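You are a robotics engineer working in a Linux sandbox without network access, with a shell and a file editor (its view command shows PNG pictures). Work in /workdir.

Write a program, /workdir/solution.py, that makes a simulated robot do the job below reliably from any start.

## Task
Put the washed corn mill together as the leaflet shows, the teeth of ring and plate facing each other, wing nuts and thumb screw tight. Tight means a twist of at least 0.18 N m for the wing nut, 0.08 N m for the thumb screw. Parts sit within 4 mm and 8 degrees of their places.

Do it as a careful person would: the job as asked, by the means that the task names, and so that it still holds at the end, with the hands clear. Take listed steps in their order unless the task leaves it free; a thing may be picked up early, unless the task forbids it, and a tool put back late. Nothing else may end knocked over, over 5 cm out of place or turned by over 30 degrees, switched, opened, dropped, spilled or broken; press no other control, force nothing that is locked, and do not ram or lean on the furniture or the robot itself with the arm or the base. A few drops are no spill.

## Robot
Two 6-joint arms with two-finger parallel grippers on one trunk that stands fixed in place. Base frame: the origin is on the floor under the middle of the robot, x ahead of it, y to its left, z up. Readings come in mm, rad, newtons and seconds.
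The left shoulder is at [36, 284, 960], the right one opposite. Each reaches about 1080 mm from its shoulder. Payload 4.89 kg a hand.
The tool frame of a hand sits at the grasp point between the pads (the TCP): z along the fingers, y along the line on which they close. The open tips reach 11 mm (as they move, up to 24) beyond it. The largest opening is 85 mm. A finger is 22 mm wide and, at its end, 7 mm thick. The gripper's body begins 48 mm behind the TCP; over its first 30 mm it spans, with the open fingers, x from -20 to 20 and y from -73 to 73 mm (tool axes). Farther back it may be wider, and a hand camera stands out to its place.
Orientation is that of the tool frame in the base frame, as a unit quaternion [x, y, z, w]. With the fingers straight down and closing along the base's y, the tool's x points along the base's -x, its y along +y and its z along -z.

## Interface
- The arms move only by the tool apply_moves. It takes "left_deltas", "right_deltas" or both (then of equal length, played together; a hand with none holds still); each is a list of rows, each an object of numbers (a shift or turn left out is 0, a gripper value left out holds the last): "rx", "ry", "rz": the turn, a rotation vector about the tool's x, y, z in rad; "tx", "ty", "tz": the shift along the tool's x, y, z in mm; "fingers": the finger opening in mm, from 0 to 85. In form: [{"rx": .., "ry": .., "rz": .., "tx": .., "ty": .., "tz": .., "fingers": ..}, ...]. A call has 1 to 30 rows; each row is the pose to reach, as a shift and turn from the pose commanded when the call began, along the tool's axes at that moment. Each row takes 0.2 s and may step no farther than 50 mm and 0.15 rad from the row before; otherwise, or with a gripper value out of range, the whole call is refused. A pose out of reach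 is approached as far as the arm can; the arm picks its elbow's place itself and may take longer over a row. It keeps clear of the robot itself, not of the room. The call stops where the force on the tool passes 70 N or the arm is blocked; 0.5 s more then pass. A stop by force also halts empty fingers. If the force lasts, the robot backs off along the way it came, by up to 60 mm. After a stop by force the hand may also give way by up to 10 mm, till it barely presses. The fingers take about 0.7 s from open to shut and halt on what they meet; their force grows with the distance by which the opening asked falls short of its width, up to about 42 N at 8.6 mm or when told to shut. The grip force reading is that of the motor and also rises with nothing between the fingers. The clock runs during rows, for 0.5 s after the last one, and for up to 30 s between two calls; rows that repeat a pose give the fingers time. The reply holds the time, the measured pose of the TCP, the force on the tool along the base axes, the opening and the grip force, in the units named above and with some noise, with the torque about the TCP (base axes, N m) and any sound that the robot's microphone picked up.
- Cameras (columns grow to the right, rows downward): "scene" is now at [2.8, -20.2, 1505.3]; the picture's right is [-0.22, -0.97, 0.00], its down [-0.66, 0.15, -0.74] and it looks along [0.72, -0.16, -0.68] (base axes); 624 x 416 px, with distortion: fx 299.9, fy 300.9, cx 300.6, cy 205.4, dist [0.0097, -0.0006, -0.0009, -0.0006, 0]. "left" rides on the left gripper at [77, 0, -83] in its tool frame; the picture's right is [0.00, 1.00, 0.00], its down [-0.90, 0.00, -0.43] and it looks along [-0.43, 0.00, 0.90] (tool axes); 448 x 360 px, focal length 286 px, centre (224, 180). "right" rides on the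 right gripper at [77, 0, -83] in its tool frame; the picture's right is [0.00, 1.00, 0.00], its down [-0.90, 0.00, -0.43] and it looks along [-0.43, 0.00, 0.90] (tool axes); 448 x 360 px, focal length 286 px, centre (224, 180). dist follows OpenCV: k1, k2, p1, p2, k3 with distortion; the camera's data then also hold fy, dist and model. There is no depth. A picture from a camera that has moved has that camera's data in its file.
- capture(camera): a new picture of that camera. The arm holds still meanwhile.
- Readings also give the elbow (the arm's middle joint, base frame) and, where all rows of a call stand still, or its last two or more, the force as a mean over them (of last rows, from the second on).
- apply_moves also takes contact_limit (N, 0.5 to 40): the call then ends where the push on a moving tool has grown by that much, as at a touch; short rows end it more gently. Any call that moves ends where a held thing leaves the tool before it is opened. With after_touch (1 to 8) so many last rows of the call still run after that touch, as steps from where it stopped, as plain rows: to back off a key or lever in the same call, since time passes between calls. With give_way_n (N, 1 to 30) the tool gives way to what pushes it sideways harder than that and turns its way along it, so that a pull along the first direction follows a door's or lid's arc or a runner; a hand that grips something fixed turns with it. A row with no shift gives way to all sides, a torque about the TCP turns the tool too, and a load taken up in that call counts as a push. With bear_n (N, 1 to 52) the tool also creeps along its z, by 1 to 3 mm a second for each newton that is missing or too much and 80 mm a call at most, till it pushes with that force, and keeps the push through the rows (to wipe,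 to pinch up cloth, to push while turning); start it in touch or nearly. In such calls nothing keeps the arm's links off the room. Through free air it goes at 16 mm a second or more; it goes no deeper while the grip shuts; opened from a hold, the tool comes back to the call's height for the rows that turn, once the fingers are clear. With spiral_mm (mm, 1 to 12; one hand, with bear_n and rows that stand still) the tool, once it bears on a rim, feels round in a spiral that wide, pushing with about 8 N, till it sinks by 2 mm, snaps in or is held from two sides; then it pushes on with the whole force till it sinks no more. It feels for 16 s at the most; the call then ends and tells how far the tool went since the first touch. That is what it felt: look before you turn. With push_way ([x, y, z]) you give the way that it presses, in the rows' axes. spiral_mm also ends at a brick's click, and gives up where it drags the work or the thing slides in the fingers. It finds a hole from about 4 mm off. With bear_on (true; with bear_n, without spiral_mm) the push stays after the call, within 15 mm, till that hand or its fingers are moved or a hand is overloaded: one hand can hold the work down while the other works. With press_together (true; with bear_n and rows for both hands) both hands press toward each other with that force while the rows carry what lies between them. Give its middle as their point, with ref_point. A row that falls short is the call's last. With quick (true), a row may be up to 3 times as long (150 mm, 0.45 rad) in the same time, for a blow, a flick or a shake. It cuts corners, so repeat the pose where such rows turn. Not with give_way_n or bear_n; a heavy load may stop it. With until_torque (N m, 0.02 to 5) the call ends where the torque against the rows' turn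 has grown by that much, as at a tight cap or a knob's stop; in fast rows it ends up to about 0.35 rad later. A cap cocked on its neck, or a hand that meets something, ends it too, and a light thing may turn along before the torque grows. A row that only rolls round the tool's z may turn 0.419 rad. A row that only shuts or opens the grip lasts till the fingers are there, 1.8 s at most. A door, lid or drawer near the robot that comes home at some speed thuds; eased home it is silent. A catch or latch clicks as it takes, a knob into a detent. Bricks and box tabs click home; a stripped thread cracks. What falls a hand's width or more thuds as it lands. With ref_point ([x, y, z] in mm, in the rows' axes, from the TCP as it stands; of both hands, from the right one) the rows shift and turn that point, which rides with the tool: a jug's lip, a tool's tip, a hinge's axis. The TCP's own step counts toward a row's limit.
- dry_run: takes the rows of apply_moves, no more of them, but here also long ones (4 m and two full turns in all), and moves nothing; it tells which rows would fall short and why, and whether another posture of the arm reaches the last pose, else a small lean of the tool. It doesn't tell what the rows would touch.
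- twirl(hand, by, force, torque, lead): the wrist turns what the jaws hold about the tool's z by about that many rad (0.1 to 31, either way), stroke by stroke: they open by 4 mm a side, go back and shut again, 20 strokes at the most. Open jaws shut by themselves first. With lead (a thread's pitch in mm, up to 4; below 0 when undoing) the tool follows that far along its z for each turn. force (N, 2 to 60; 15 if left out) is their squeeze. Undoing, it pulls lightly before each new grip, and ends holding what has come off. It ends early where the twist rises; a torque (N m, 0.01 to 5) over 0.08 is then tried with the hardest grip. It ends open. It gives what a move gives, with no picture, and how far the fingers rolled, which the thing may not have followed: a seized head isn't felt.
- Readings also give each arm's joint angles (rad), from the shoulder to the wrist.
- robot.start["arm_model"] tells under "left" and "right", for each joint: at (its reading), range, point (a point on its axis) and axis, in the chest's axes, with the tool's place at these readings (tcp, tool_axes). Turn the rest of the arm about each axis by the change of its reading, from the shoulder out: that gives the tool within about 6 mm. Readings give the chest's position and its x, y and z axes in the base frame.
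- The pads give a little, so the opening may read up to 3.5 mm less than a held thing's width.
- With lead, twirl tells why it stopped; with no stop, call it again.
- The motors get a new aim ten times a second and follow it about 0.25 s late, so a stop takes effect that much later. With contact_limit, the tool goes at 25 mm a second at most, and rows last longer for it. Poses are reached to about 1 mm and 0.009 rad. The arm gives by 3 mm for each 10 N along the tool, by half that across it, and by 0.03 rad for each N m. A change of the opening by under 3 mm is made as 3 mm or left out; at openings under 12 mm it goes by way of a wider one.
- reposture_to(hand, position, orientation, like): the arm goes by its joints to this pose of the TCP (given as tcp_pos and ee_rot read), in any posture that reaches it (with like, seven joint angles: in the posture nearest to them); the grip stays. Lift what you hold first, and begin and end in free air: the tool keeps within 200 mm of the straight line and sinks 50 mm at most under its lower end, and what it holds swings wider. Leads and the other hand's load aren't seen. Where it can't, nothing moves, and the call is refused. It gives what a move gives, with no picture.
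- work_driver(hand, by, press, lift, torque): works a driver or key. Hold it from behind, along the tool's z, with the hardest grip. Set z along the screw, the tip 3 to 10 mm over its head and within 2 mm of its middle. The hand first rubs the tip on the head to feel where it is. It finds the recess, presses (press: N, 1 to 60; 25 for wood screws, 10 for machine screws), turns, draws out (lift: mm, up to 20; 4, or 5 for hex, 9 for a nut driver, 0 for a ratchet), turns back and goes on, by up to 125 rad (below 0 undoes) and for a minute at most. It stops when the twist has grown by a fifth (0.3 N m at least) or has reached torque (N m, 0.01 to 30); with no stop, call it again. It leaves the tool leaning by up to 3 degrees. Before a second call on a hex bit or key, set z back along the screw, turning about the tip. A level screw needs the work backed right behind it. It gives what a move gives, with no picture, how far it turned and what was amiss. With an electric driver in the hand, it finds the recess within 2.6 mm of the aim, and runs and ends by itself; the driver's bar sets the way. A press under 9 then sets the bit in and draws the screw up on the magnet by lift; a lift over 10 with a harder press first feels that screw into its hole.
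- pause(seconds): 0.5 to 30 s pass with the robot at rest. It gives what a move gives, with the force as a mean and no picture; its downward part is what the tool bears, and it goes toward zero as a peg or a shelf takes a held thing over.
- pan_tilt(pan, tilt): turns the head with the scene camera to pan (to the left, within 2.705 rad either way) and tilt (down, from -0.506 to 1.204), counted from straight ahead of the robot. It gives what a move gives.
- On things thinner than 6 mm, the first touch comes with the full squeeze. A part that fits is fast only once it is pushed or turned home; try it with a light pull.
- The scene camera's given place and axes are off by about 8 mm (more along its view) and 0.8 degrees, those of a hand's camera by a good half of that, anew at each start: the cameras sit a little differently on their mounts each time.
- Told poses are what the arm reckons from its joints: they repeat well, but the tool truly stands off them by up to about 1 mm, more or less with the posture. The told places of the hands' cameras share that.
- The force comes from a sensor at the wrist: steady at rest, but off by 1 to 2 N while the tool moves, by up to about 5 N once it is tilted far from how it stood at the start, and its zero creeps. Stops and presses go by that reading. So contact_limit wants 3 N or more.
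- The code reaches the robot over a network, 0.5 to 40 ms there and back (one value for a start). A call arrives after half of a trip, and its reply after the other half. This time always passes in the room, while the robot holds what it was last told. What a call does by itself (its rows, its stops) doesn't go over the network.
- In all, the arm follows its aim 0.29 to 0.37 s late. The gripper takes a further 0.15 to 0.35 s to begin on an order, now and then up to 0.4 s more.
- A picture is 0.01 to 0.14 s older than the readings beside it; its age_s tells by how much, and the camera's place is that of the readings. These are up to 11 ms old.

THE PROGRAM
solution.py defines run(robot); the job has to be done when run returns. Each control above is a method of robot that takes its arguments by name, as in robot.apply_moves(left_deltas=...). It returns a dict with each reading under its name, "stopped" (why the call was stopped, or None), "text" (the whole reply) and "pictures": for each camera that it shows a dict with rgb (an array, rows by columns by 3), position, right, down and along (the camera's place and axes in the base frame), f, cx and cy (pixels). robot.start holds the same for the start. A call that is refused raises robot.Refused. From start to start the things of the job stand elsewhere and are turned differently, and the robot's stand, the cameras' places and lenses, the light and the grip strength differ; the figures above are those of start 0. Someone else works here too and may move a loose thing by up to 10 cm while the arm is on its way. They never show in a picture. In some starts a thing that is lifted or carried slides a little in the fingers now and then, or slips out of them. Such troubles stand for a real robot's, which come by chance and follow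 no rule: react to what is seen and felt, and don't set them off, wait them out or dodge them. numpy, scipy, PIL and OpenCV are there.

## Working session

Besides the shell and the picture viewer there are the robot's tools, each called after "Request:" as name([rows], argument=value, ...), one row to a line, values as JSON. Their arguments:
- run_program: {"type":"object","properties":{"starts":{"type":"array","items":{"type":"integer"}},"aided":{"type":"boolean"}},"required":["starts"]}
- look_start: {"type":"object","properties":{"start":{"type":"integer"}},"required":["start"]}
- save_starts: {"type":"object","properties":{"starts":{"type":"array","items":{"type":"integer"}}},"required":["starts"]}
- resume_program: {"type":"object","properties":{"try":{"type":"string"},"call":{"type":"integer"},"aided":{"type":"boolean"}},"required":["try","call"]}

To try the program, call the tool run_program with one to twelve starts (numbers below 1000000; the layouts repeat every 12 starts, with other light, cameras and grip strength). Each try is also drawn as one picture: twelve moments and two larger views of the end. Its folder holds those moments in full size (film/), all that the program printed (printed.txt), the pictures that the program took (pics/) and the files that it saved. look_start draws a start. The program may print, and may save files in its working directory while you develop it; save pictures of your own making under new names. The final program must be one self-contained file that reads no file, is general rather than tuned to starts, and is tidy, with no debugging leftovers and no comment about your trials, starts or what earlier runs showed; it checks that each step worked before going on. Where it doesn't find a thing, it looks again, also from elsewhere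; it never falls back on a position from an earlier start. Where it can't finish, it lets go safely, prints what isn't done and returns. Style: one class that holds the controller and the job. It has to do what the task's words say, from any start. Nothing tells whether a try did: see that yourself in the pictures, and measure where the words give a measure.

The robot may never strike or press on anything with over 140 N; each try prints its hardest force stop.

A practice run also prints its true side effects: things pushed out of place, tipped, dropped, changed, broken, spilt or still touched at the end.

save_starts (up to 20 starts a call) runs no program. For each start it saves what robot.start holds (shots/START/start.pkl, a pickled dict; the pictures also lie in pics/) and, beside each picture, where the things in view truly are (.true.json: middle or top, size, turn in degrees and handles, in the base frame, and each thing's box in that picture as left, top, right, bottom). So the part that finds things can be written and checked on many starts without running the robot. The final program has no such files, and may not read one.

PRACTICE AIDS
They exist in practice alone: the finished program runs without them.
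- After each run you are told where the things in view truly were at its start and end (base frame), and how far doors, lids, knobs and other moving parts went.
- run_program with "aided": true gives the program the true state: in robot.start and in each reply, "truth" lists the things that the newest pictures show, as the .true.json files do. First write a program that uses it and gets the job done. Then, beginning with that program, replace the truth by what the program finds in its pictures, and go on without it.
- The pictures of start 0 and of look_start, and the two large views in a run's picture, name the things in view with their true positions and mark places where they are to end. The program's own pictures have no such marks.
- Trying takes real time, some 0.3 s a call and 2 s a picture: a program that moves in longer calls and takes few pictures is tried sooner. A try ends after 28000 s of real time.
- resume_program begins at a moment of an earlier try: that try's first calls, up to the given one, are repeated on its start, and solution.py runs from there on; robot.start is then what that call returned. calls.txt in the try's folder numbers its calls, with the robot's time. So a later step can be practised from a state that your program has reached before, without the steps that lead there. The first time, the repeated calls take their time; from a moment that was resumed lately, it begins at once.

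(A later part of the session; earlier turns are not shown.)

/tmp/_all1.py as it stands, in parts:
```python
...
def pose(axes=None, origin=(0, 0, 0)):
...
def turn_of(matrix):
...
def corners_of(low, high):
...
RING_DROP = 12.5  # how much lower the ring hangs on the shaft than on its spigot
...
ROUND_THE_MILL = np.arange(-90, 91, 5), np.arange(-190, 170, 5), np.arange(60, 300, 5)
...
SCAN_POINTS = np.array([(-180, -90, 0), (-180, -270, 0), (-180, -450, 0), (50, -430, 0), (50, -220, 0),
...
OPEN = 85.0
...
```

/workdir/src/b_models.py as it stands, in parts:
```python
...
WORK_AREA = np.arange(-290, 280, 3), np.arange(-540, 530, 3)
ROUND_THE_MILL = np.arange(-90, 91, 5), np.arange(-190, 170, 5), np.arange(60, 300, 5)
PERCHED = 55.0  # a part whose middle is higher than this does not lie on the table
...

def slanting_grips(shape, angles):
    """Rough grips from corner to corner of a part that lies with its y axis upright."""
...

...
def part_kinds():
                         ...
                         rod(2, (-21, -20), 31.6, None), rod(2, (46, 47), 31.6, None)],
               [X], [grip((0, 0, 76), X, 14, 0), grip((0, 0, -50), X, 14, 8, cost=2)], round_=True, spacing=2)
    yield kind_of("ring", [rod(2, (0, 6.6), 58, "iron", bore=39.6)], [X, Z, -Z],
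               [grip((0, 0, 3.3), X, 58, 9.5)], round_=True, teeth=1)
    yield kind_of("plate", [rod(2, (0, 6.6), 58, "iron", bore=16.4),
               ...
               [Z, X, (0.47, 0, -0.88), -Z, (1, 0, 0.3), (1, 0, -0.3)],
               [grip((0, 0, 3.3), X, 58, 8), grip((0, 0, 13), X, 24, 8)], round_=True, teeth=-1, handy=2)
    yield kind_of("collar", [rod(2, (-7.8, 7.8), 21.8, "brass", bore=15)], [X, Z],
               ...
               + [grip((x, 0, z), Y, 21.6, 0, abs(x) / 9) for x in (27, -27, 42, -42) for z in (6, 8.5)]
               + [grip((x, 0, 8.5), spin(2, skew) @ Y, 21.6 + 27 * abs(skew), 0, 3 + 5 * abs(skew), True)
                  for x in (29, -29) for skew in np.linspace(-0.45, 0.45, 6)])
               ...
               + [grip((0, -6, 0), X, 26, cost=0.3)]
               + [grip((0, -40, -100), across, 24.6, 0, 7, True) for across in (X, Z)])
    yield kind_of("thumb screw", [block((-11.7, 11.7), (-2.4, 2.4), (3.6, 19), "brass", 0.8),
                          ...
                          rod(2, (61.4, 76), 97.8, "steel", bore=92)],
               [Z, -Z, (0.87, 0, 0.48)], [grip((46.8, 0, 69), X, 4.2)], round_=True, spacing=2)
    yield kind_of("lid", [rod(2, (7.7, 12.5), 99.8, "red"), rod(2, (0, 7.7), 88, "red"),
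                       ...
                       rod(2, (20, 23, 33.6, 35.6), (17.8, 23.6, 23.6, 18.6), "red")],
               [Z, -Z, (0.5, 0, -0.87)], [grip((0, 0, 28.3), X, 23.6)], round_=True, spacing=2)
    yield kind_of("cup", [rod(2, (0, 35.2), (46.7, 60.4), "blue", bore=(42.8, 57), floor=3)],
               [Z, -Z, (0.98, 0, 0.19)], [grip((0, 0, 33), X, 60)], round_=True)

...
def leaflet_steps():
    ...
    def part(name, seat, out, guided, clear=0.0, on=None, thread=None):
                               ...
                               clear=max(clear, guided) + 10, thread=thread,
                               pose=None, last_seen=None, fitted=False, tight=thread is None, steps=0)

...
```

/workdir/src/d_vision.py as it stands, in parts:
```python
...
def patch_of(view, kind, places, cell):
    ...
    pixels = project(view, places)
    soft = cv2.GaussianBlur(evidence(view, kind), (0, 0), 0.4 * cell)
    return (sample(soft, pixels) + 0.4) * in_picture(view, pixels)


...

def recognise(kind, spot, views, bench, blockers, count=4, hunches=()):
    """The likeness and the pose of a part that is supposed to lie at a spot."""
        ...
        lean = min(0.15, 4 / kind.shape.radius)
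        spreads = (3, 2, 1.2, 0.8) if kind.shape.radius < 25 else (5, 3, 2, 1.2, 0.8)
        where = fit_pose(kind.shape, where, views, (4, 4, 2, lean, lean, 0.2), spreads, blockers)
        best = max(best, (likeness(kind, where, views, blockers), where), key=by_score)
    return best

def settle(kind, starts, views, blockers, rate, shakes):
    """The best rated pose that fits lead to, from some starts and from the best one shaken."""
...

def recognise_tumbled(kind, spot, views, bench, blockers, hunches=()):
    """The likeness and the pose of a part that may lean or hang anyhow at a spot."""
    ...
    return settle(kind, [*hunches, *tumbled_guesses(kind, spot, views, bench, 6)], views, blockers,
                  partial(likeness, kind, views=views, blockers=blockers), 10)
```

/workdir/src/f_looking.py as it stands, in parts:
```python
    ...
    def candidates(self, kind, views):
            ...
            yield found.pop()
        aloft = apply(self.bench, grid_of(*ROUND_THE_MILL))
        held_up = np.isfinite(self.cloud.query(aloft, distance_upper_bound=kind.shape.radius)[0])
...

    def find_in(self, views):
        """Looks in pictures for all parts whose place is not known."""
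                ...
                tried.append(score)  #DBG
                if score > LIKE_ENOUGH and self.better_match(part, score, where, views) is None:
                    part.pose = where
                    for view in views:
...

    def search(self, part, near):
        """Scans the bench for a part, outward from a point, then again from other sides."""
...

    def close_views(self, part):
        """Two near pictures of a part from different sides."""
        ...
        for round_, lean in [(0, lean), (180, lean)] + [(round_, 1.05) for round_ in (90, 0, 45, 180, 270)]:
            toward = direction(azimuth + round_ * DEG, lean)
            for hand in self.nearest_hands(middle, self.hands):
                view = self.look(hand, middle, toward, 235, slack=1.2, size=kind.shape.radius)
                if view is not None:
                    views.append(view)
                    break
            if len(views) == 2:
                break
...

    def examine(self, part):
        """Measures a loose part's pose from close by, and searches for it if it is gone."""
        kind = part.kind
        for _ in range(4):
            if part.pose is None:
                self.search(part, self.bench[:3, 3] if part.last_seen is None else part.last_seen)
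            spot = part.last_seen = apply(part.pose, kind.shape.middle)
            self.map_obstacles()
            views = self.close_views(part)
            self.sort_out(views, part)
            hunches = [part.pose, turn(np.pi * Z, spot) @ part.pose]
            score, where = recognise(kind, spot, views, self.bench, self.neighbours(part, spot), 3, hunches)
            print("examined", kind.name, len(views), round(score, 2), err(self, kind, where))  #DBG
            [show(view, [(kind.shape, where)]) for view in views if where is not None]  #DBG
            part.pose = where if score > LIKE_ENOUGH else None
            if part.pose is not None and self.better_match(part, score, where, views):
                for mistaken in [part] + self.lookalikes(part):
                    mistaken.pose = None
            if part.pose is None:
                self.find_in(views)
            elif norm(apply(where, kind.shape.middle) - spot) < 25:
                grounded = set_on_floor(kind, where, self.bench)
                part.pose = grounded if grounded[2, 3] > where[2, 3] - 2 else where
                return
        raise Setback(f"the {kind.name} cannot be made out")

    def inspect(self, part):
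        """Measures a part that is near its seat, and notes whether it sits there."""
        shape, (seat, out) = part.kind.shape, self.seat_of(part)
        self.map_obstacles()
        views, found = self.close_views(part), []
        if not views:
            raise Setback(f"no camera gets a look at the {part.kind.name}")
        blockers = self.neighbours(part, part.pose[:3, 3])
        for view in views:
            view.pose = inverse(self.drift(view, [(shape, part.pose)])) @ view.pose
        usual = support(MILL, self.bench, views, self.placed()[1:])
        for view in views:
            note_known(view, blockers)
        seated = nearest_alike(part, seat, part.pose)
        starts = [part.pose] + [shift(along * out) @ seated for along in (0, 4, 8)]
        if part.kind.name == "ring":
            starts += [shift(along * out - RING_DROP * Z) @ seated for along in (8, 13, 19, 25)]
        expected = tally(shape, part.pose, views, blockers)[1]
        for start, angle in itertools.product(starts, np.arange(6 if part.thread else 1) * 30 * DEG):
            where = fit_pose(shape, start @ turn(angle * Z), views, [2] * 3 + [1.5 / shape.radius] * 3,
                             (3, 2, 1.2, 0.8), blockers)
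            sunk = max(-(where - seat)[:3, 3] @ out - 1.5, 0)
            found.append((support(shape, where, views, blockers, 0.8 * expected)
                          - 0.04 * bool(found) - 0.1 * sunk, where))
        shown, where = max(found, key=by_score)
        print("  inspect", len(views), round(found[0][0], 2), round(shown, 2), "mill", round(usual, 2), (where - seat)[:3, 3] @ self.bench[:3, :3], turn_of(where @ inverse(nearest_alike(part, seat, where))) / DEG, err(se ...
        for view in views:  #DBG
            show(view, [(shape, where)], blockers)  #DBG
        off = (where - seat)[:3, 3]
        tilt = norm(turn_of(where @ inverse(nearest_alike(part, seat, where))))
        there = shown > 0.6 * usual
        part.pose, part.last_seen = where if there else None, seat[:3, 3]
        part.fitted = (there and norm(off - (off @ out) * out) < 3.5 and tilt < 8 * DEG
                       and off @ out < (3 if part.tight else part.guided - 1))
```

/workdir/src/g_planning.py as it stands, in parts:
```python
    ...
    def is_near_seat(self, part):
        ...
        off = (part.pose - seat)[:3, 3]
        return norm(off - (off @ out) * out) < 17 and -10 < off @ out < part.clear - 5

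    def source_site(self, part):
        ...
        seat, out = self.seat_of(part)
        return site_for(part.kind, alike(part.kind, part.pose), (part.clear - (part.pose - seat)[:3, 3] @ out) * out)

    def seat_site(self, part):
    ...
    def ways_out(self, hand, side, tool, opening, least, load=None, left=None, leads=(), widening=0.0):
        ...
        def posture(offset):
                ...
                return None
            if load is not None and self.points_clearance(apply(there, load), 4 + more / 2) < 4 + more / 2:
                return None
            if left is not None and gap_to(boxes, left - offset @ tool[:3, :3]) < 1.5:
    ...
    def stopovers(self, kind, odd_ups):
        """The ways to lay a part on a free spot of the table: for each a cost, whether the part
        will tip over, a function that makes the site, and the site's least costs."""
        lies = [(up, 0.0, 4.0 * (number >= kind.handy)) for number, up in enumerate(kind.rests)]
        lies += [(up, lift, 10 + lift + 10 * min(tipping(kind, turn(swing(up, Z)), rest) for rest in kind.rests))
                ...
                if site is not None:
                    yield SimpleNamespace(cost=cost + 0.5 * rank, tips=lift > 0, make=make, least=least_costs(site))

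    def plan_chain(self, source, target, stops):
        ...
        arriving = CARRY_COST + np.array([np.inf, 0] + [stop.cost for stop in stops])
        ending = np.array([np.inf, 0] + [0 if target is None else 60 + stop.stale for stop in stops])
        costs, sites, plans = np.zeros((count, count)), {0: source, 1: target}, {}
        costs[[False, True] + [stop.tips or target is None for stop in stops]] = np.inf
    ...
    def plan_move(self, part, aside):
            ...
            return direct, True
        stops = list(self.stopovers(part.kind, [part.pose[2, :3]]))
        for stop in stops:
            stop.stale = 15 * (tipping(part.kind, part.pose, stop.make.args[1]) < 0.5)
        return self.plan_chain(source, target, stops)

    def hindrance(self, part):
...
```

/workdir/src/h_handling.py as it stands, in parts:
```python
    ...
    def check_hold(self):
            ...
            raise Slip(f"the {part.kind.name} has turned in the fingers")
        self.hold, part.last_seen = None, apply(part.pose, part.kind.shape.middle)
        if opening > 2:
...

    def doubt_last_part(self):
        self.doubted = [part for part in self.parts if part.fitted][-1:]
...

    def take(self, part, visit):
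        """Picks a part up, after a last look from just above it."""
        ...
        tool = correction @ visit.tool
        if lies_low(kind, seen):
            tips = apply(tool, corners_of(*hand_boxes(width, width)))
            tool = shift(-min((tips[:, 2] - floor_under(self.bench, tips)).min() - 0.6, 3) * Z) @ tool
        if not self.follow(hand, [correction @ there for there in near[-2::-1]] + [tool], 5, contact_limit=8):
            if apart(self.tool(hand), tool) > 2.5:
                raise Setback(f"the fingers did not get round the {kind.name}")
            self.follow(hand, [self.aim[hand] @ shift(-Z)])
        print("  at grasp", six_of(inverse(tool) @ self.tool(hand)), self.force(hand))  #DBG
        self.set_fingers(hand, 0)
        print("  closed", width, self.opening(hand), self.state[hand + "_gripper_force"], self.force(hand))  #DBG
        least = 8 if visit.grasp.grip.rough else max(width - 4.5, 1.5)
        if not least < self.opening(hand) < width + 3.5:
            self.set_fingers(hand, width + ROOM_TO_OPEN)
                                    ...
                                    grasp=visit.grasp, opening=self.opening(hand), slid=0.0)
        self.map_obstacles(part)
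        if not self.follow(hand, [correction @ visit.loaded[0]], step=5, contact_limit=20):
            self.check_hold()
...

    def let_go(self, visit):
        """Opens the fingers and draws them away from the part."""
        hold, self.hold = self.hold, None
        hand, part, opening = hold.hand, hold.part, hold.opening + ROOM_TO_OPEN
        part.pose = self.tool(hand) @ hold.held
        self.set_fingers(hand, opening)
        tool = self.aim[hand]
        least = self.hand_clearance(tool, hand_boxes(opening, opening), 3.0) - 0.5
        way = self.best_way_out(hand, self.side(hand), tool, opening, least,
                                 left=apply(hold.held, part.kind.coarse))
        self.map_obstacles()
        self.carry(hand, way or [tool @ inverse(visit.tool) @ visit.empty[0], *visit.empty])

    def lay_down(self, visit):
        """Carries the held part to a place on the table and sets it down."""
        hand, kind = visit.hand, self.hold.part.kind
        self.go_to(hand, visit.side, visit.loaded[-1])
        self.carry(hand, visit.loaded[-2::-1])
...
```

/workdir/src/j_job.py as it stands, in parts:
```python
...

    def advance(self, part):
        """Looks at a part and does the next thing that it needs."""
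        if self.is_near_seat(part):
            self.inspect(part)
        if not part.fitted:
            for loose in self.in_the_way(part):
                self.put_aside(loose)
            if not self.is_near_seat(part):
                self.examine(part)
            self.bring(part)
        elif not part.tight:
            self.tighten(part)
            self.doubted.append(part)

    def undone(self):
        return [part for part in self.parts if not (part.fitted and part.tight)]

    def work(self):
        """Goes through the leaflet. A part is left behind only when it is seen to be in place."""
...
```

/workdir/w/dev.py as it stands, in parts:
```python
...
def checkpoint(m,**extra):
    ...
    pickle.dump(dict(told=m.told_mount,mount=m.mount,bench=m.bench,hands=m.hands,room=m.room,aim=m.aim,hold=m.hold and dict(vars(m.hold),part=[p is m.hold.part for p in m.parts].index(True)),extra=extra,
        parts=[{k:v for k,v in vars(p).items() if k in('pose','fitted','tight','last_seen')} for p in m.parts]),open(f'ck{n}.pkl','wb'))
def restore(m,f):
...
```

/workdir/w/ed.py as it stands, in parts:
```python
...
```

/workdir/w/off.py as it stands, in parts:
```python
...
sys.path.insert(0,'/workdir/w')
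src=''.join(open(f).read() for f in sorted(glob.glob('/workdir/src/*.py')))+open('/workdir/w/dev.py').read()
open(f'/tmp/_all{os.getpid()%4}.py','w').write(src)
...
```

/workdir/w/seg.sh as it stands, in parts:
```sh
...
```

```bash
cd /workdir && cat > /tmp/e1.py <<'E'
exec(open('/workdir/w/ed.py').read())
sub('d_','''    soft = cv2.GaussianBlur(evidence(view, kind), (0, 0), 0.4 * cell)
    return (sample(soft, pixels) + 0.4) * in_picture(view, pixels)
''','''    soft = cv2.GaussianBlur(evidence(view, kind) + np.float32(0.35) * view.free, (0, 0), 0.4 * cell)
    return (sample(soft, pixels) + 0.05) * in_picture(view, pixels)
''')
cut('d_','def settle(','def recognise_tumbled','''def settle(kind, starts, views, blockers, rate, shakes, flips=()):
    """The best rated pose that fits lead to: from some starts, then from the best one turned end
    for end about some of its axes, and shaken."""
    random, shape = np.random.default_rng(0), kind.shape
    doubt = [0.06 * shape.radius + 2] * 3 + [0.15] * 3

    def fitted(start):
        where = fit_pose(shape, start, views, doubt, spreads_for(shape), blockers)
        return rate(where), where

    best = max(map(fitted, starts), key=by_score)
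    heart = np.mean([piece.middle for piece in shape.pieces], axis=0)
    best = max([best] + [fitted(best[1] @ turn(np.pi * axis, heart)) for axis in flips], key=by_score)
    for _ in range(shakes):
        middle = shift(apply(best[1], shape.middle))
        shaken = middle @ small_move(random.normal(size=6) * doubt * random.uniform(0.3, 1.2))
        best = max(best, fitted(shaken @ inverse(middle) @ best[1]), key=by_score)
    return best


''')
sub('d_','blockers=blockers), 10)','blockers=blockers), 10, (X, Y, Z))')
sub('d_','''        spreads = (3, 2, 1.2, 0.8) if kind.shape.radius < 25 else (5, 3, 2, 1.2, 0.8)
        where = fit_pose(kind.shape, where, views, (4, 4, 2, lean, lean, 0.2), spreads, blockers)
''','''        where = fit_pose(kind.shape, where, views, (4, 4, 2, lean, lean, 0.2), spreads_for(kind.shape), blockers)
''')
sub('d_','def recognise(kind','''def spreads_for(shape):
    return (3, 2, 1.2, 0.8) if shape.radius < 25 else (5, 3, 2, 1.2, 0.8)


def recognise(kind''')
sub('f_','''    def find_in(self, views):''','''    def find_in(self, views, least=LIKE_ENOUGH):''')
sub('f_','''                if score > LIKE_ENOUGH and self.better_match(part, score, where, views) is None:
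''','''                if (score > least and score > least + 0.1 * sum(apart(where, known) < 30 for known in part.dead_ends)
                        and self.better_match(part, score, where, views) is None):
''')
cut('f_','    def search(','    def close_views','''    def look_with_any(self, target, toward, distance, **options):
        views = (self.look(hand, target, toward, distance, **options)
                 for hand in self.nearest_hands(target, self.hands))
        return next(([view] for view in views if view is not None), [])

    def search(self, part):
        """Scans the bench for a part, outward from where it was and round the mill, then again from
        other sides. A faint likeness counts only when a whole scan has shown nothing better."""
        near = 0 * Z if part.last_seen is None else apply(inverse(self.bench), part.last_seen) * (1, 1, 0)
        targets = [near] + sorted(SCAN_POINTS, key=lambda point: norm(point - near))
        for toward in (Z, direction(2.0, 0.6), direction(-2.0, 0.6)):
            views = []
            for first in range(0, len(targets), 2):
                views += self.scan(targets[first:first + 2], self.bench[:3, :3] @ toward)
                for azimuth, lean in ROUND_THE_MILL if first == 2 else ():
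                    aside = self.bench[:3, :3] @ direction(azimuth * DEG, lean * DEG)
                    views += self.look_with_any(apply(self.bench, (0, -20, 60)) + 40 * aside, aside, 300, slack=0.8)
                self.find_in(views, LIKE_ENOUGH if first + 2 >= len(targets) else PLAINLY_LIKE)
                if part.pose is not None:
                    return
        raise Setback(f"the {part.kind.name} is nowhere to be seen")

''')
sub('f_','''            toward = direction(azimuth + round_ * DEG, lean)
            for hand in self.nearest_hands(middle, self.hands):
                view = self.look(hand, middle, toward, 235, slack=1.2, size=kind.shape.radius)
                if view is not None:
                    views.append(view)
                    break
''','''            views += self.look_with_any(middle, direction(azimuth + round_ * DEG, lean), 235,
                                        slack=1.2, size=kind.shape.radius)
''')
sub('f_','grid_of(*ROUND_THE_MILL)','grid_of(*ON_THE_MILL)')
sub('b_','ROUND_THE_MILL = np.arange','''ROUND_THE_MILL = (95, 55), (150, 50), (205, 50), (265, 55)  # azimuths and leans to look from, in degrees
ON_THE_MILL = np.arange''')
sub('b_','pose=None, last_seen=None, fitted','pose=None, last_seen=None, dead_ends=[], fitted')
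cut('f_','    def examine(','    def inspect(','''    def examine(self, part):
        """Measures a loose part's pose from close by, and searches for it if it is gone."""
        kind = part.kind
        for _ in range(4):
            if part.pose is None:
                self.map_obstacles()
                self.search(part)
            if self.is_near_seat(part):
                return
            spot = part.last_seen = apply(part.pose, kind.shape.middle)
            self.map_obstacles()
            views, blockers = self.close_views(part), self.neighbours(part, spot)
            self.sort_out(views, part)
            score, where = recognise(kind, spot, views, self.bench, blockers, 3, [part.pose])
            if where is not None:
                tumbled = recognise_tumbled(kind, spot, views, self.bench, blockers, [where])
                print("  tumbled", round(score, 2), round(tumbled[0], 2), round(difference(kind, where, tumbled[1])))  #DBG
                score, where = tumbled if tumbled[0] > 1.06 * score else (score, where)
            print("examined", kind.name, len(views), round(score, 2), err(self, kind, where))  #DBG
            [show(view, [(kind.shape, where)]) for view in views if where is not None]  #DBG
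            part.dead_ends.append(spot)
            part.pose = where if score > LIKE_ENOUGH else None
            if part.pose is not None and self.better_match(part, score, where, views):
                for mistaken in [part] + self.lookalikes(part):
                    mistaken.pose = None
            if part.pose is None:
                self.find_in(views, PLAINLY_LIKE)
            elif norm(apply(where, kind.shape.middle) - spot) < 25:
                grounded = set_on_floor(kind, where, self.bench)
                part.pose, part.dead_ends = grounded if abs(grounded - where)[2, 3] < 3 else where, []
                return
        raise Setback(f"the {kind.name} cannot be made out")

''')
sub('f_','''                if (score > least and score > least + 0.1 * sum(apart(where, known) < 30 for known in part.dead_ends)
                        and self.better_match(part, score, where, views) is None):
''','''                if score > least:
                    middle = apply(where, part.kind.shape.middle)
                    score -= 0.08 * sum(norm(middle - spot) < 30 for spot in part.dead_ends[-4:])
                if score > least and self.better_match(part, score, where, views) is None:
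''')
E
python /tmp/e1.py; OMP_NUM_THREADS=1 python /tmp/q.py | head -5; grep -n "def apart" -A3 src/a_geometry.py;  w/seg.sh 030_82 40 101 'DROP|LANDED|inspect|Setback|found|examined|checkpoint' 150 | head -20; w/seg.sh 030_79 80 125 '' 150 | head -30
```

```text
[69, 71, 73, 75, 77, 79]
0.39197509457769025 [ 2.2  -2.27 -2.65] [-0.09  1.    0.03]
0.389878995330671 [ 2.46 -2.2  -2.67] [-0.09  1.    0.03]
0.4154913159210824 [ 2.18 -2.52 -2.37] [-0.09  1.    0.02]
0.4164842668255785 [ 2.13 -2.57 -2.36] [-0.08  1.    0.03]
83:def apart(a, b):
84-    return norm(a[:3, 3] - b[:3, 3])
85-
86-
[44 p0] examined auger 2 0.31 at [-229.7 235.9 19.5] up [1 0.01 -0.01] err [-1.6 1.8 -4.6]
DROP auger from [0 114 150]
Setback: the auger slipped out of the fingers.
[63 p4] LANDED drop63 auger (array([-3., 123., 19]), [188.0, 31.0, 32.0], 36) 
[70 p4] found auger [0 0.33 0.19 0.26 0.31] at [-3 120.9 18.2] up [1 0.01 -0.03] err [0 -2.3 -0.9]
examined auger 2 0.42 at [-1.2 122.6 15.1] up [1 0.01 -0.05] err [1.7 -0.6 -4.1]
examined cup 2 0.47 at [10.8 268.1 16.4] up [0.01 0 1] err [0.9 -0.1 -0.8]
DROP cup from [9 268 67]
Setback: the cup slipped out of the fingers.
[100 p9] LANDED drop101 cup (array([-120., 264., 22]), [60.0, 57.0, 35.0], 169) 
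[95 p10]  no route [0.18 0.86 1.03 2.16 1.53 -1.39] [0.48 0.87 0.99 2.12 2.05 -1.54] [np.False_, True]
 no route [0.18 0.86 1.03 2.16 1.53 -1.39] [-0.7 -0.5 2.1 1.6 1.57 0] [np.False_, True]
Setback: the left arm cannot get out of the way.
[95 p10]  inspect 2 0.08 0.08 mill 0.58 [2.09 129.61 1.36] [0.09 0 0.47] at [2.1 76.1 150.9] up [0.96 0.26 0] err [-0.5 -56.4 131.2]
found auger [0 0] 
found auger [0 0.41 0.34 0.41 0.07] at [2.5 132.7 18.3] up [1 0 0] err [0 0.2 -1.4]
examined auger 2 0.44 at [3 135.3 18.5] up [0.99 0.02 0.15] err [0.4 2.8 -1.2]
 plan 1.7 NONE
 stopover 8.0 [-110 310 16] [1 0 0] onward l 2.2 w14 ox0 d11.0 | lean0 az-165 s1 c4.8 | lean15 az179 s1 c3.0 first l 2.1 w14 ox0 d7.0 | lean28 az90 s1
 pre-grasp 0.63 0.49 [-0.45 2.9 -0.35] [0.12 0 0.01] at [2.5 138.2 21.1] up [0.99 0.02 0.15] err [0 5.7 1.4]
 at grasp [-0.14 0.14 0.14 0 0 0] [-2.4 0.6 -0.1]
 closed 14 13.9 28.2 [-2.3 0.7 0.2]
[124] apply_moves stopped in row 6 (left hand): the held thing left the tool; the commanded pose is now the measured one
Setback: the auger slipped out of the fingers.
```

```bash
cd /workdir && cat runs/02[79]*/log.txt runs/030*/log.txt | python -c "
import sys,re,collections
D=collections.defaultdict(list); k=None
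for l in sys.stdin:
    if l.startswith('#####'): k=l[6:].strip()
    m=re.match(r' inspect (\d) ([-\d.]+) ([-\d.]+) mill ([\d.]+)',l)
    if m: D[k].append(round(float(m[3])/float(m[4]),2))
for k,v in D.items(): print(k,*sorted(v))
"; cat w/i1.py | cut -c1-250
```

```text
auger 0.14 0.64 0.88 0.93 0.95 0.98 0.98 1.0 1.05
ring 0.25 0.74 0.84 0.95 0.97 1.0
plate 1.02 1.1 1.11 1.14 1.14
collar 1.21 1.25 1.26 1.27 1.31
yoke 1.03 1.05 1.06 1.08 1.1 1.12
wing nut 1.03 1.07 1.09 1.09 1.1 1.12 1.12 1.13 1.16 1.17 1.17 1.17 1.18 1.19 1.23 1.25
spacer 0.92 1.16 1.18 1.21 1.34 1.35
crank 0.9 0.95 0.96 0.98 1.02
thumb screw 0.76 0.81 0.81 0.82 0.84 0.86 0.94 1.0
hopper 1.03 1.03 1.05 1.16 1.18
lid 0.85 0.91 0.94 0.95 1.0
cup 1.09 1.13 1.22 1.24
exec(open('/workdir/w/p1.py').read().split("if __name__")[0])
import builtins
OUT=[]
def print(*a): OUT.append(a)
def show(*a,**k): pass
for r in sys.argv[1:]:
    V=load_run(r); d=glob.glob(f'/workdir/runs/{r}*')[0]; done=set(); line_=[]
    for n in sorted(int(f.split('ck')[-1][:-4]) for f in glob.glob(d+'/ck*.pkl')):
        m=MillAssembler(Fake); m.robot=SimpleNamespace(truth=None); restore(m,open(f'{d}/ck{n}.pkl','rb').read())
        new=[i for i,p in enumerate(m.parts) if p.fitted and (i,p.tight) not in done]
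        if not new: continue
        i=new[-1]; done|={(k,m.parts[k].tight) for k in new}; two=[v for v in V if v.n<=n][-2:]
        m.close_views=lambda part:[SimpleNamespace(**vars(v)) for v in two]
        p=m.parts[i]; keep=p.pose; p.fitted=False; m.inspect(p); a=OUT[-1]; s='%s %.2f%s'%(p.kind.name[:4],a[3]/a[5],'' if p.fitted else ' NO%s'%a[6].round())
        p.pose=keep if p.pose is None else p.pose; p.fitted=True
        if i<12 and p.tight and not m.parts[i+1].fitted:
            q=m.parts[i+1]; q.pose=m.seat_of(q)[0]; m.inspect(q); a=OUT[-1]; s+='/%.2f'%(a[3]/a[5])
        line_.append(s)
    builtins.print(r[-2:],', '.join(line_),flush=True)
```

```bash
cd /workdir && cat > /tmp/e1.py <<'E'
exec(open('/workdir/w/ed.py').read())
s=open('/workdir/src/f_looking.py').read(); s=s[:s.index('    def inspect(')]+'''    def inspect(self, part):
        """Measures a part that is near its seat, and notes whether it sits there."""
        shape, (seat, out) = part.kind.shape, self.seat_of(part)
        self.map_obstacles()
        views = self.close_views(part)
        if not views:
            raise Setback(f"no camera gets a look at the {part.kind.name}")
        blockers = self.neighbours(part, part.pose[:3, 3])
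        for view in views:
            view.pose = inverse(self.drift(view, [(shape, part.pose)])) @ view.pose
        usual = support(MILL, self.bench, views, self.placed()[1:])
        for view in views:
            note_known(view, blockers)
        expected = tally(shape, part.pose, views, blockers)[1]

        def rate(where):
            sunk = max(-(where - seat)[:3, 3] @ out - 1.5, 0)
            return support(shape, where, views, blockers, 0.8 * expected) - 0.1 * sunk

        fits = [fit_pose(shape, start, views, [2] * 3 + [1.5 / shape.radius] * 3, (3, 2, 1.2, 0.8), blockers)
                for start in self.likely_poses(part)]
        shown, where = max(((rate(fit) - 0.04 * (fit is not fits[0]), fit) for fit in fits), key=by_score)
        first = shown  #DBG
        if part.fell:
            askew, there = settle(part.kind, [where], views, blockers, rate, 16)
            shown, where = max((shown, where), (askew - 0.08, there), key=by_score)
        print("  inspect", len(views), round(first, 2), round(shown, 2), "mill", round(usual, 2), (where - seat)[:3, 3] @ self.bench[:3, :3], turn_of(where @ inverse(nearest_alike(part, seat, where))) / DEG, err(self, part.kind, where))  #DBG
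        for view in views:  #DBG
            show(view, [(shape, where)], blockers)  #DBG
        off = (where - seat)[:3, 3]
        tilt = norm(turn_of(where @ inverse(nearest_alike(part, seat, where))))
        part.pose = where if shown > (0.66 if part.fell else 0.6) * usual else None
        part.last_seen = apply(where, shape.middle)
        part.fitted = (part.pose is not None and norm(off - (off @ out) * out) < 3.5 and tilt < 8 * DEG
                       and off @ out < (3 if part.tight else part.guided - 1))

    def likely_poses(self, part):
        """Where a part may be that was left near its seat."""
        seat, out = self.seat_of(part)
        seated = nearest_alike(part, seat, part.pose)
        poses = [part.pose] + [shift(along * out) @ seated for along in (0, 4, 8)]
        if part.kind.name == "ring":
            poses += [shift(along * out - RING_DROP * Z) @ seated for along in (8, 13, 19, 25, 31, 37)]
        return [where @ turn(angle * DEG * Z) for where in poses for angle in range(0, 180 if part.thread else 1, 30)]
'''
open('/workdir/src/f_looking.py','w').write(s)
sub('b_','dead_ends=[], fitted=False, tight=thread is None, steps=0)','''dead_ends=[], fell=False,
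                               fitted=False, tight=thread is None, steps=0)''')
cut('h_','''        self.hold, part.last_seen = None''','    def doubt_last','''        self.hold, part.fell, part.last_seen = None, True, apply(part.pose, part.kind.shape.middle)
        seat = self.seat_of(part)[0] if part is self.undone()[0] else None
        if seat is not None and norm((part.pose - seat)[:2, 3]) < 70 + part.clear:
            self.doubt_last_part()
            part.pose = part.pose if self.is_near_seat(part) else seat
        else:
            part.pose = None if aloft else part.pose
        self.draw_back(hold)
        raise Slip(f"the {part.kind.name} slipped out of the fingers")

''')
cut('h_','    def let_go','    def lay_down','''    def let_go(self, visit):
        hold, self.hold = self.hold, None
        hold.part.pose = self.tool(hold.hand) @ hold.held
        self.draw_back(hold, [self.aim[hold.hand] @ inverse(visit.tool) @ visit.empty[0], *visit.empty])

    def draw_back(self, hold, planned=()):
        """Opens the fingers and draws them away from what they held."""
        hand, opening = hold.hand, max(hold.opening, hold.grasp.grip.width - 3) + ROOM_TO_OPEN
        self.set_fingers(hand, opening)
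        tool = self.aim[hand]
        least = self.hand_clearance(tool, hand_boxes(opening, opening), 3.0) - 0.5
        way = self.best_way_out(hand, self.side(hand), tool, opening, least,
                                left=apply(hold.held, hold.part.kind.coarse))
        self.map_obstacles()
        self.carry(hand, way or list(planned))

''')
sub('h_','''        self.map_obstacles(part)
        if not self.follow(hand, [correction @ visit.loaded[0]]''','''        part.fell = False
        self.map_obstacles(part)
        if not self.follow(hand, [correction @ visit.loaded[0]]''')
sub('g_','''        return norm(off - (off @ out) * out) < 17 and -10 < off @ out < part.clear - 5
''','''        aside = norm(off - (off @ out) * out)
        return (aside < max(17, 0.3 * part.kind.shape.radius) and -10 < off @ out < part.clear - 5
                and norm(turn_of(part.pose @ inverse(nearest_alike(part, seat, part.pose)))) < 40 * DEG)
''')
sub('g_','''        return site_for(part.kind, alike(part.kind, part.pose), (part.clear - (part.pose - seat)[:3, 3] @ out) * out)
''','''        left_to_go = part.clear - (part.pose - seat)[:3, 3] @ out
        if part.kind.name == "auger":
            out = part.pose[:3, 2]
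        return site_for(part.kind, alike(part.kind, part.pose), left_to_go * out)
''')
cut('j_','    def advance','    def undone','''    def advance(self, part):
        """Looks at a part and does the next thing that it needs."""
        if self.is_near_seat(part):
            self.inspect(part)
        if part.fitted:
            if not part.tight:
                self.tighten(part)
                self.doubted.append(part)
            return
        for loose in self.in_the_way(part):
            self.put_aside(loose)
        if not self.is_near_seat(part):
            self.examine(part)
            if self.is_near_seat(part):
                return
        self.bring(part)

''')
sub('/workdir/w/dev.py',"('pose','fitted','tight','last_seen')","('pose','fitted','tight','last_seen','fell')")
sub('/workdir/w/i1.py',"p=m.parts[i]; keep=p.pose;","p=m.parts[i]; keep=p.pose; p.fell=True;")
sub('/workdir/w/i1.py',"q.pose=m.seat_of(q)[0];","q.pose=m.seat_of(q)[0]; q.fell=True;")
E
python /tmp/e1.py; export OMP_NUM_THREADS=1; (python w/i1.py 029_start62 029_start64 029_start68 > /tmp/o1 2>&1 & python w/i1.py 026_start36 026_start37 030_start72 > /tmp/o2 2>&1; wait); cat /tmp/o1 /tmp/o2
```

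```text
62 auge 1.00/0.07, ring 0.89/0.32, plat 1.13/0.34, coll 1.23/0.02, yoke 1.08/0.10, wing 1.16 NO[-0. -0.  6.]/0.16, wing 1.05 NO[ 0. -0.  7.]/0.24, spac 1.14/0.17, cran 0.98/0.25, thum 0.86 NO[1. 0. 5.]/0.20, hopp 1.03/0.14, lid 0.95/0.42
64 auge 0.96/0.18, ring 0.91/0.33, plat 1.11/0.37, coll 1.37/0.20, yoke 1.05/0.08, wing 1.16 NO[0. 0. 6.]/0.26, wing 1.14 NO[0. 0. 7.]/0.29, spac 1.35/0.25, cran 0.95/0.30, thum 0.79/0.19, hopp 1.05/0.07, lid 1.00/0.36
68 auge 1.05/0.15, ring 1.00/0.26, plat 1.14/0.25, coll 1.25/0.23, yoke 1.10/0.08, wing 1.12 NO[ 0. -0.  6.]/0.17, wing 1.20 NO[ 0. -0.  6.]/0.27, spac 0.92/0.27
36 auge 1.05/0.35, ring 0.94/0.40, plat 1.01/0.25, coll 1.19/0.11, yoke 1.14/0.09, wing 1.16, wing 1.07/0.18, wing 1.11, wing 1.11/0.09, spac 1.11/0.16, cran 0.94/0.26, thum 0.90, thum 0.88/0.17, hopp 1.08/0.11, lid 0.91/0.35, cup 1.09
37 auge 1.09/0.15, ring 1.02/0.29, plat 1.09/0.24, coll 1.21/0.12, yoke 1.15/0.08, wing 1.16, wing 1.16/0.25, wing 1.25, wing 1.12/0.08, spac 1.37/0.18, cran 1.04/0.35, thum 0.75, thum 0.66 NO[-1.  0. -0.]/0.18, hopp 1.16/0.04, lid 0.87/0.53, cup 1.30
72 auge 0.95/0.27, plat 1.10/0.30, coll 1.21/0.09, spac 1.21/0.16, cran 1.02/0.32, thum 0.84/0.17, hopp 1.20/0.06, lid 0.94/0.51
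```

```bash
cd /workdir && cat > /tmp/e1.py <<'E'
exec(open('/workdir/w/ed.py').read())
sub('f_','''        part.last_seen = apply(where, shape.middle)
''','')
sub('h_','''        hold.part.pose = self.tool(hold.hand) @ hold.held
''','''        hold.part.pose, hold.part.last_seen = self.tool(hold.hand) @ hold.held, visit.pose[:3, 3]
''')
cut('h_','''        if lies_low(kind, seen):''','''        print("  at grasp"''','''        if not self.follow(hand, [correction @ there for there in near[-2::-1]] + [tool], 5, contact_limit=8):
            if apart(self.tool(hand), tool) > 2.5:
                raise Setback(f"the fingers did not get round the {kind.name}")
            self.follow(hand, [self.aim[hand] @ shift(-Z)])
        elif lies_low(kind, seen):
            self.touch_down(hand)
''')
sub('h_','''    def take(self''','''    def touch_down(self, hand):
        """Lets finger tips that are just above the table sink until they brush it."""
        tips = apply(self.tool(hand), corners_of(*hand_boxes(self.opening(hand), self.opening(hand))))
        height = (tips[:, 2] - floor_under(self.bench, tips)).min()
        if not self.follow(hand, [shift(-min(height + 3, 7) * Z) @ self.aim[hand]], step=0.6, contact_limit=3):
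            self.follow(hand, [shift(1.5 * Z) @ self.aim[hand]])
        print("  touch down", round(height, 1), self.force(hand))  #DBG

    def take(self''')
sub('h_','''        least = 8 if visit.grasp.grip.rough else max(width - 4.5, 1.5)
''','''        least = np.clip(width - 4.5, 1.5, 8 if visit.grasp.grip.rough else OPEN)
''')
sub('b_','''[X], [grip((0, 0, 76), X, 14, 0), grip((0, 0, -50), X, 14, 8, cost=2)], round_=True, spacing=2)''',
'''[X], [grip((0, 0, 76), X, 14, 0), grip((0, 0, -50), X, 14, 8, cost=2), rough((0, 0, -80), X, 14)],
               round_=True, spacing=2)''')
sub('b_','''[grip((0, 0, 3.3), X, 58, 9.5)], round_=True, teeth=1)''','''[grip((0, 0, 3.3), X, 58, 9.5), rough((22.7, 0, 3.3), X, 12.6), rough((24.4, 0, 3.3), Z, 6.6)],
               round_=True, teeth=1)''')
sub('b_','''grip((0, 0, 13), X, 24, 8)], round_=True''','''grip((0, 0, 13), X, 24, 8), rough((23, 0, 3.3), Z, 6.6)],
               round_=True''')
sub('b_','''               + [grip((x, 0, 8.5), spin''','''               + [rough((x, 0, 4.4), Z, 8.8) for x in (26, -26, 44, -44)]
               + [grip((x, 0, 8.5), spin''')
sub('b_','''               + [grip((0, -40, -100), across, 24.6, 0, 7, True) for across in (X, Z)])''','''               + [rough((0, -40, -100), across, 24.6) for across in (X, Z)]
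               + [rough((0, 3, -62), X, 12.8), rough((0, 3, -50), Y, 8)])''')
sub('b_','''[grip((46.8, 0, 69), X, 4.2)], round_=True''','''[grip((46.8, 0, 69), X, 4.2), rough((0, 0, 6), X, 30)],
               round_=True''')
sub('b_','''[grip((0, 0, 28.3), X, 23.6)], round_=True''','''[grip((0, 0, 28.3), X, 23.6), rough((37, 0, 6.25), Z, 12.5)],
               round_=True''')
sub('b_','''[grip((0, 0, 33), X, 60)], round_=True''','''[grip((0, 0, 33), X, 60), rough((0, 0, 17.6), Z, 35.2)], round_=True''')
sub('b_','''def slanting_grips''','''def rough(at, across, width):
    return grip(at, across, width, play=0, cost=6, rough=True)


def slanting_grips''')
sub('g_','''            if load is not None and self.points_clearance(apply(there, load), 4 + more / 2) < 4 + more / 2:
''','''            room = min(1 + 0.15 * norm(offset), 4) + more / 2
            if load is not None and self.points_clearance(apply(there, load), room) < room:
''')
sub('g_','4.0 * (number >= kind.handy)','7.0 * (number >= kind.handy)')
sub('g_','''yield SimpleNamespace(cost=cost + 0.5 * rank, tips=lift > 0, make=make, least=least_costs(site))''','''yield SimpleNamespace(up=up, cost=cost + 0.5 * rank, tips=lift > 0, make=make,
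                                          least=least_costs(site))''')
sub('g_','''        """The ways to lay a part on a free spot of the table: for each a cost, whether the part
        will tip over, a function that makes the site, and the site's least costs."""''','''        """The ways to lay a part on a free spot of the table: for each the side that is up, a cost,
        whether the part will tip over, a function that makes the site, and the site's least costs."""''')
sub('g_','''        stops = list(self.stopovers(part.kind, [part.pose[2, :3]]))
        for stop in stops:
            stop.stale = 15 * (tipping(part.kind, part.pose, stop.make.args[1]) < 0.5)
        return self.plan_chain(source, target, stops)
''','''        return self.plan_chain(source, target, list(self.stopovers(part.kind, [part.pose[2, :3]])))
''')
sub('g_','''        ending = np.array([np.inf, 0] + [0 if target is None else 60 + stop.stale for stop in stops])
''','''        unturned = np.array([tipping(source.kind, source.poses[0], stop.up) < 0.5 for stop in stops])
        ending = np.r_[np.inf, 0, (60 + 15 * unturned) * (target is not None)]
''')
E
python /tmp/e1.py; cat > w/mc.py <<'E'
# Monte Carlo of planning from dropped poses: mc.py first last [v]
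exec(open('/workdir/w/p1.py').read().split("if __name__")[0])
import builtins
V=len(sys.argv)>2
def print(*a,**k):
    if V: builtins.print(*a,**k,flush=True)
def case(seed):
    R=np.random.default_rng(seed); k=R.choice([0,2,3,4,5,6,7,8,9,10,11]); i=seed%13; m=world(k)
    for p in m.parts[:i]: p.pose=m.seat_of(p)[0]; p.fitted=True
    p=m.parts[i]; m.map_obstacles(p); a,b=apply(p.pose,p.kind.shape.middle),m.seat_of(p)[0][:3,3]+m.seat_of(p)[1]*p.clear
    while True:
        s=a+(b-a)*min(R.uniform(0,1.4),1)+R.normal(size=3)*50; s[2]=750; l=apply(inverse(m.bench),s)
        W=resting(p.kind,p.kind.rests[R.integers(len(p.kind.rests))],R.uniform(0,7),s,m.bench); P=apply(W,p.kind.coarse)
        hi=P[P[:,2]>floor_under(m.bench,P)+2.5]; L=apply(inverse(m.bench),P)
        if L[:,0].min()>-285 and L[:,1].max()<362 and L[:,1].min()>-530 and m.cloud.query(hi)[0].min()>1.6 and m.room_distance(hi).min()>0: break
    p.pose=W; return m,p,'%d L%d %s at %s up %s'%(seed,k,p.kind.name[:5],l[:2].round(),W[2,:3].round(1))
if __name__=='__main__':
  for seed in eval('['+sys.argv[1]+']'):
    m,p,txt=case(seed); t=time.time(); o=[]; seat=False
    def aside(q):
        m.map_obstacles(q); pl,_=m.plan_move(q,True); o.append('aside %s %s'%(q.kind.name,pl and 'ok'))
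        if pl: q.pose=pl.put.pose
    for q in m.in_the_way(p): aside(q)
    for hop in range(6):
        m.map_obstacles(p); pl,seat=m.plan_move(p,False)
        if pl is None:
            try: aside(m.hindrance(p)); continue
            except Setback as e: o.append('NO HOLD'); break
        o.append('%.0f/w%d'%(pl.cost,pl.take.grasp.grip.width))
        if seat: break
        p.pose=pl.put.pose; o[-1]+='%s'%p.pose[2,:3].round(1)
    builtins.print('ok  ' if seat else 'FAIL',txt,*o,'%.0fs'%(time.time()-t),flush=True)
E
export OMP_NUM_THREADS=1; (timeout 550 python w/mc.py '*range(0,130)' > /tmp/o1 2>&1 & timeout 550 python w/mc.py '*range(130,260)' > /tmp/o2 2>&1; wait); cat /tmp/o1 /tmp/o2 | wc -l;  cat /tmp/o1 /tmp/o2 | grep -v "^ok" | sed -E 's/\.([] ])/\1/g; s/ +/ /g' | cut -c1-170
```

```text
260
FAIL 6 L5 wing at [13 58] up [-0.3 0.9 0.1] aside cup ok NO HOLD 3s
FAIL 8 L8 crank at [ 62 -184] up [-1 0 -0] aside lid ok NO HOLD 1s
FAIL 9 L5 thumb at [ 13 -147] up [-0.4 0.9 -0.2] NO HOLD 0s
FAIL 11 L2 lid at [-87 -43] up [ 0 0 -1] NO HOLD 0s
FAIL 14 L2 ring at [118 45] up [ 0 0 -1] NO HOLD 0s
FAIL 18 L10 wing at [86 3] up [ 0 0 -1] NO HOLD 0s
FAIL 23 L0 hoppe at [ -18 -473] up [ 0 0 -1] 8/w30[-0 0 -1] 7/w30[ 0 0 -1] 7/w30[ 0 0 -1] 7/w30[ 0 0 -1] 7/w30[ 0 0 -1] 7/w30[ 0 0 -1] 13s
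FAIL 24 L5 lid at [-108 -108] up [ 0 0 -1] NO HOLD 0s
FAIL 37 L2 lid at [ -14 -224] up [ 0.5 0 -0.9] NO HOLD 2s
FAIL 38 L3 cup at [81 86] up [ 0 0 -1] NO HOLD 1s
FAIL 50 L9 lid at [ -73 -176] up [ 0.5 0 -0.9] 11/w12[ 0.5 -0.1 -0.9] 10/w12[ 0.5 0 -0.9] 10/w12[ 0.5 0 -0.9] 10/w12[ 0.5 0 -0.9] 10/w12[ 0.5 0 -0.9] 10/w12[ 0.5 0 -0.9] 
FAIL 54 L4 plate at [54 20] up [1 0 0] NO HOLD 7s
FAIL 57 L0 wing at [109 -22] up [0.3 0.9 0.1] NO HOLD 0s
FAIL 61 L5 thumb at [ -28 -180] up [0 0.9 0.3] NO HOLD 0s
FAIL 63 L6 lid at [-83 -49] up [ 0 0 -1] NO HOLD 0s
FAIL 70 L8 wing at [98 36] up [ 0 0 -1] NO HOLD 0s
FAIL 81 L0 colla at [-23 -18] up [1 0 0] NO HOLD 6s
FAIL 89 L10 lid at [-110 -96] up [ 0 0 -1] NO HOLD 0s
FAIL 99 L11 crank at [ 41 -267] up [ 1 0 -0] aside lid ok NO HOLD 1s
FAIL 100 L9 thumb at [ 28 -147] up [0 0 1] NO HOLD 0s
FAIL 102 L5 lid at [-132 -159] up [ 0.5 0 -0.9] 10/w12[ 0.5 0 -0.9] 10/w12[ 0.5 0 -0.9] 10/w12[ 0.5 0 -0.9] 10/w12[ 0.5 0 -0.9] 10/w12[ 0.5 0 -0.9] 10/w12[ 0.5 0 -0.9] 9s
FAIL 108 L0 yoke at [99 18] up [-0.5 0 -0.9] NO HOLD 1s
FAIL 109 L7 wing at [52 -5] up [ 0 0.9 -0.5] NO HOLD 1s
FAIL 115 L7 lid at [ 65 -177] up [ 0 0 -1] NO HOLD 0s
FAIL 126 L4 thumb at [ 20 -182] up [-0.4 0.9 -0.2] NO HOLD 0s
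FAIL 139 L5 thumb at [ -52 -162] up [ 0.4 0.9 -0.2] NO HOLD 0s
FAIL 140 L7 hoppe at [-72 24] up [0.9 0 0.5] NO HOLD 9s
FAIL 141 L5 lid at [ -39 -248] up [ 0.5 0 -0.9] 10/w12[ 0.5 0 -0.9] 10/w12[ 0.5 0 -0.9] 10/w12[ 0.5 0 -0.9] 10/w12[ 0.5 0 -0.9] 10/w12[ 0.5 0 -0.9] 10/w12[ 0.5 0 -0.9] 10
FAIL 148 L2 wing at [171 29] up [ 0 0.9 -0.5] NO HOLD 0s
FAIL 159 L10 colla at [ 7 30] up [1 0 0] NO HOLD 5s
FAIL 161 L11 wing at [120 45] up [ 0 0 -1] NO HOLD 0s
FAIL 165 L7 thumb at [ -35 -185] up [ 0.4 0.9 -0.2] NO HOLD 0s
FAIL 167 L9 lid at [-127 -151] up [ 0.5 0 -0.9] 10/w12[ 0.5 0 -0.9] 10/w12[ 0.5 0 -0.9] 10/w12[ 0.5 0 -0.9] 10/w12[ 0.5 0 -0.9] 10/w12[ 0.5 0 -0.9] 10/w12[ 0.5 0 -0.9] 9s
FAIL 173 L10 yoke at [52 64] up [-0.5 0 -0.9] NO HOLD 1s
FAIL 180 L3 lid at [-53 -10] up [ 0 0 -1] NO HOLD 0s
FAIL 185 L4 colla at [-4 28] up [1 0 0] NO HOLD 9s
FAIL 191 L2 thumb at [ 54 -153] up [0 0 1] NO HOLD 0s
FAIL 193 L7 lid at [-52 43] up [ 0 0 -1] NO HOLD 0s
FAIL 194 L11 cup at [-62 217] up [ 0 0 -1] NO HOLD 0s
FAIL 197 L11 plate at [32 -7] up [ 1 0 -0.3] NO HOLD 2s
FAIL 198 L5 colla at [ 52 -18] up [0 0 1] NO HOLD 1s
FAIL 204 L9 thumb at [112 -72] up [ 0.4 0.9 -0.2] NO HOLD 0s
FAIL 206 L6 lid at [ 90 -81] up [ 0.5 0 -0.9] NO HOLD 0s
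FAIL 210 L3 plate at [50 17] up [ 1 0 -0.3] NO HOLD 1s
FAIL 213 L2 wing at [40 80] up [ 0 0.9 -0.5] NO HOLD 1s
FAIL 216 L11 crank at [ 90 -218] up [-1 0 -0] aside lid ok NO HOLD 1s
FAIL 217 L9 thumb at [ 40 -156] up [ 0 1 -0.2] NO HOLD 0s
FAIL 219 L2 lid at [ 53 -150] up [ 0 0 -1] NO HOLD 0s
FAIL 226 L10 wing at [135 119] up [ 0 0 -1] NO HOLD 0s
FAIL 230 L7 thumb at [-83 -97] up [ 0 1 -0.2] NO HOLD 0s
FAIL 231 L3 hoppe at [-119 -246] up [ 0 0 -1] 7/w30[ 0 0 -1] 7/w30[ 0 0 -1] 7/w30[ 0 0 -1] 7/w30[ 0 0 -1] 7/w30[ 0 0 -1] 7/w30[ 0 0 -1] 11s
FAIL 232 L8 lid at [-147 -26] up [ 0 0 -1] NO HOLD 0s
FAIL 239 L10 wing at [-3 14] up [0 1 0] NO HOLD 1s
FAIL 245 L11 lid at [ 90 -16] up [ 0 0 -1] NO HOLD 0s
FAIL 251 L2 yoke at [ 83 -36] up [ 0 -0.6 -0.8] NO HOLD 0s
FAIL 252 L10 wing at [84 78] up [0 1 0] NO HOLD 0s
FAIL 258 L6 lid at [ 69 -205] up [ 0.5 0 -0.9] NO HOLD 0s
FAIL 259 L3 cup at [ -2 121] up [ 0 0 -1] NO HOLD 0s
```

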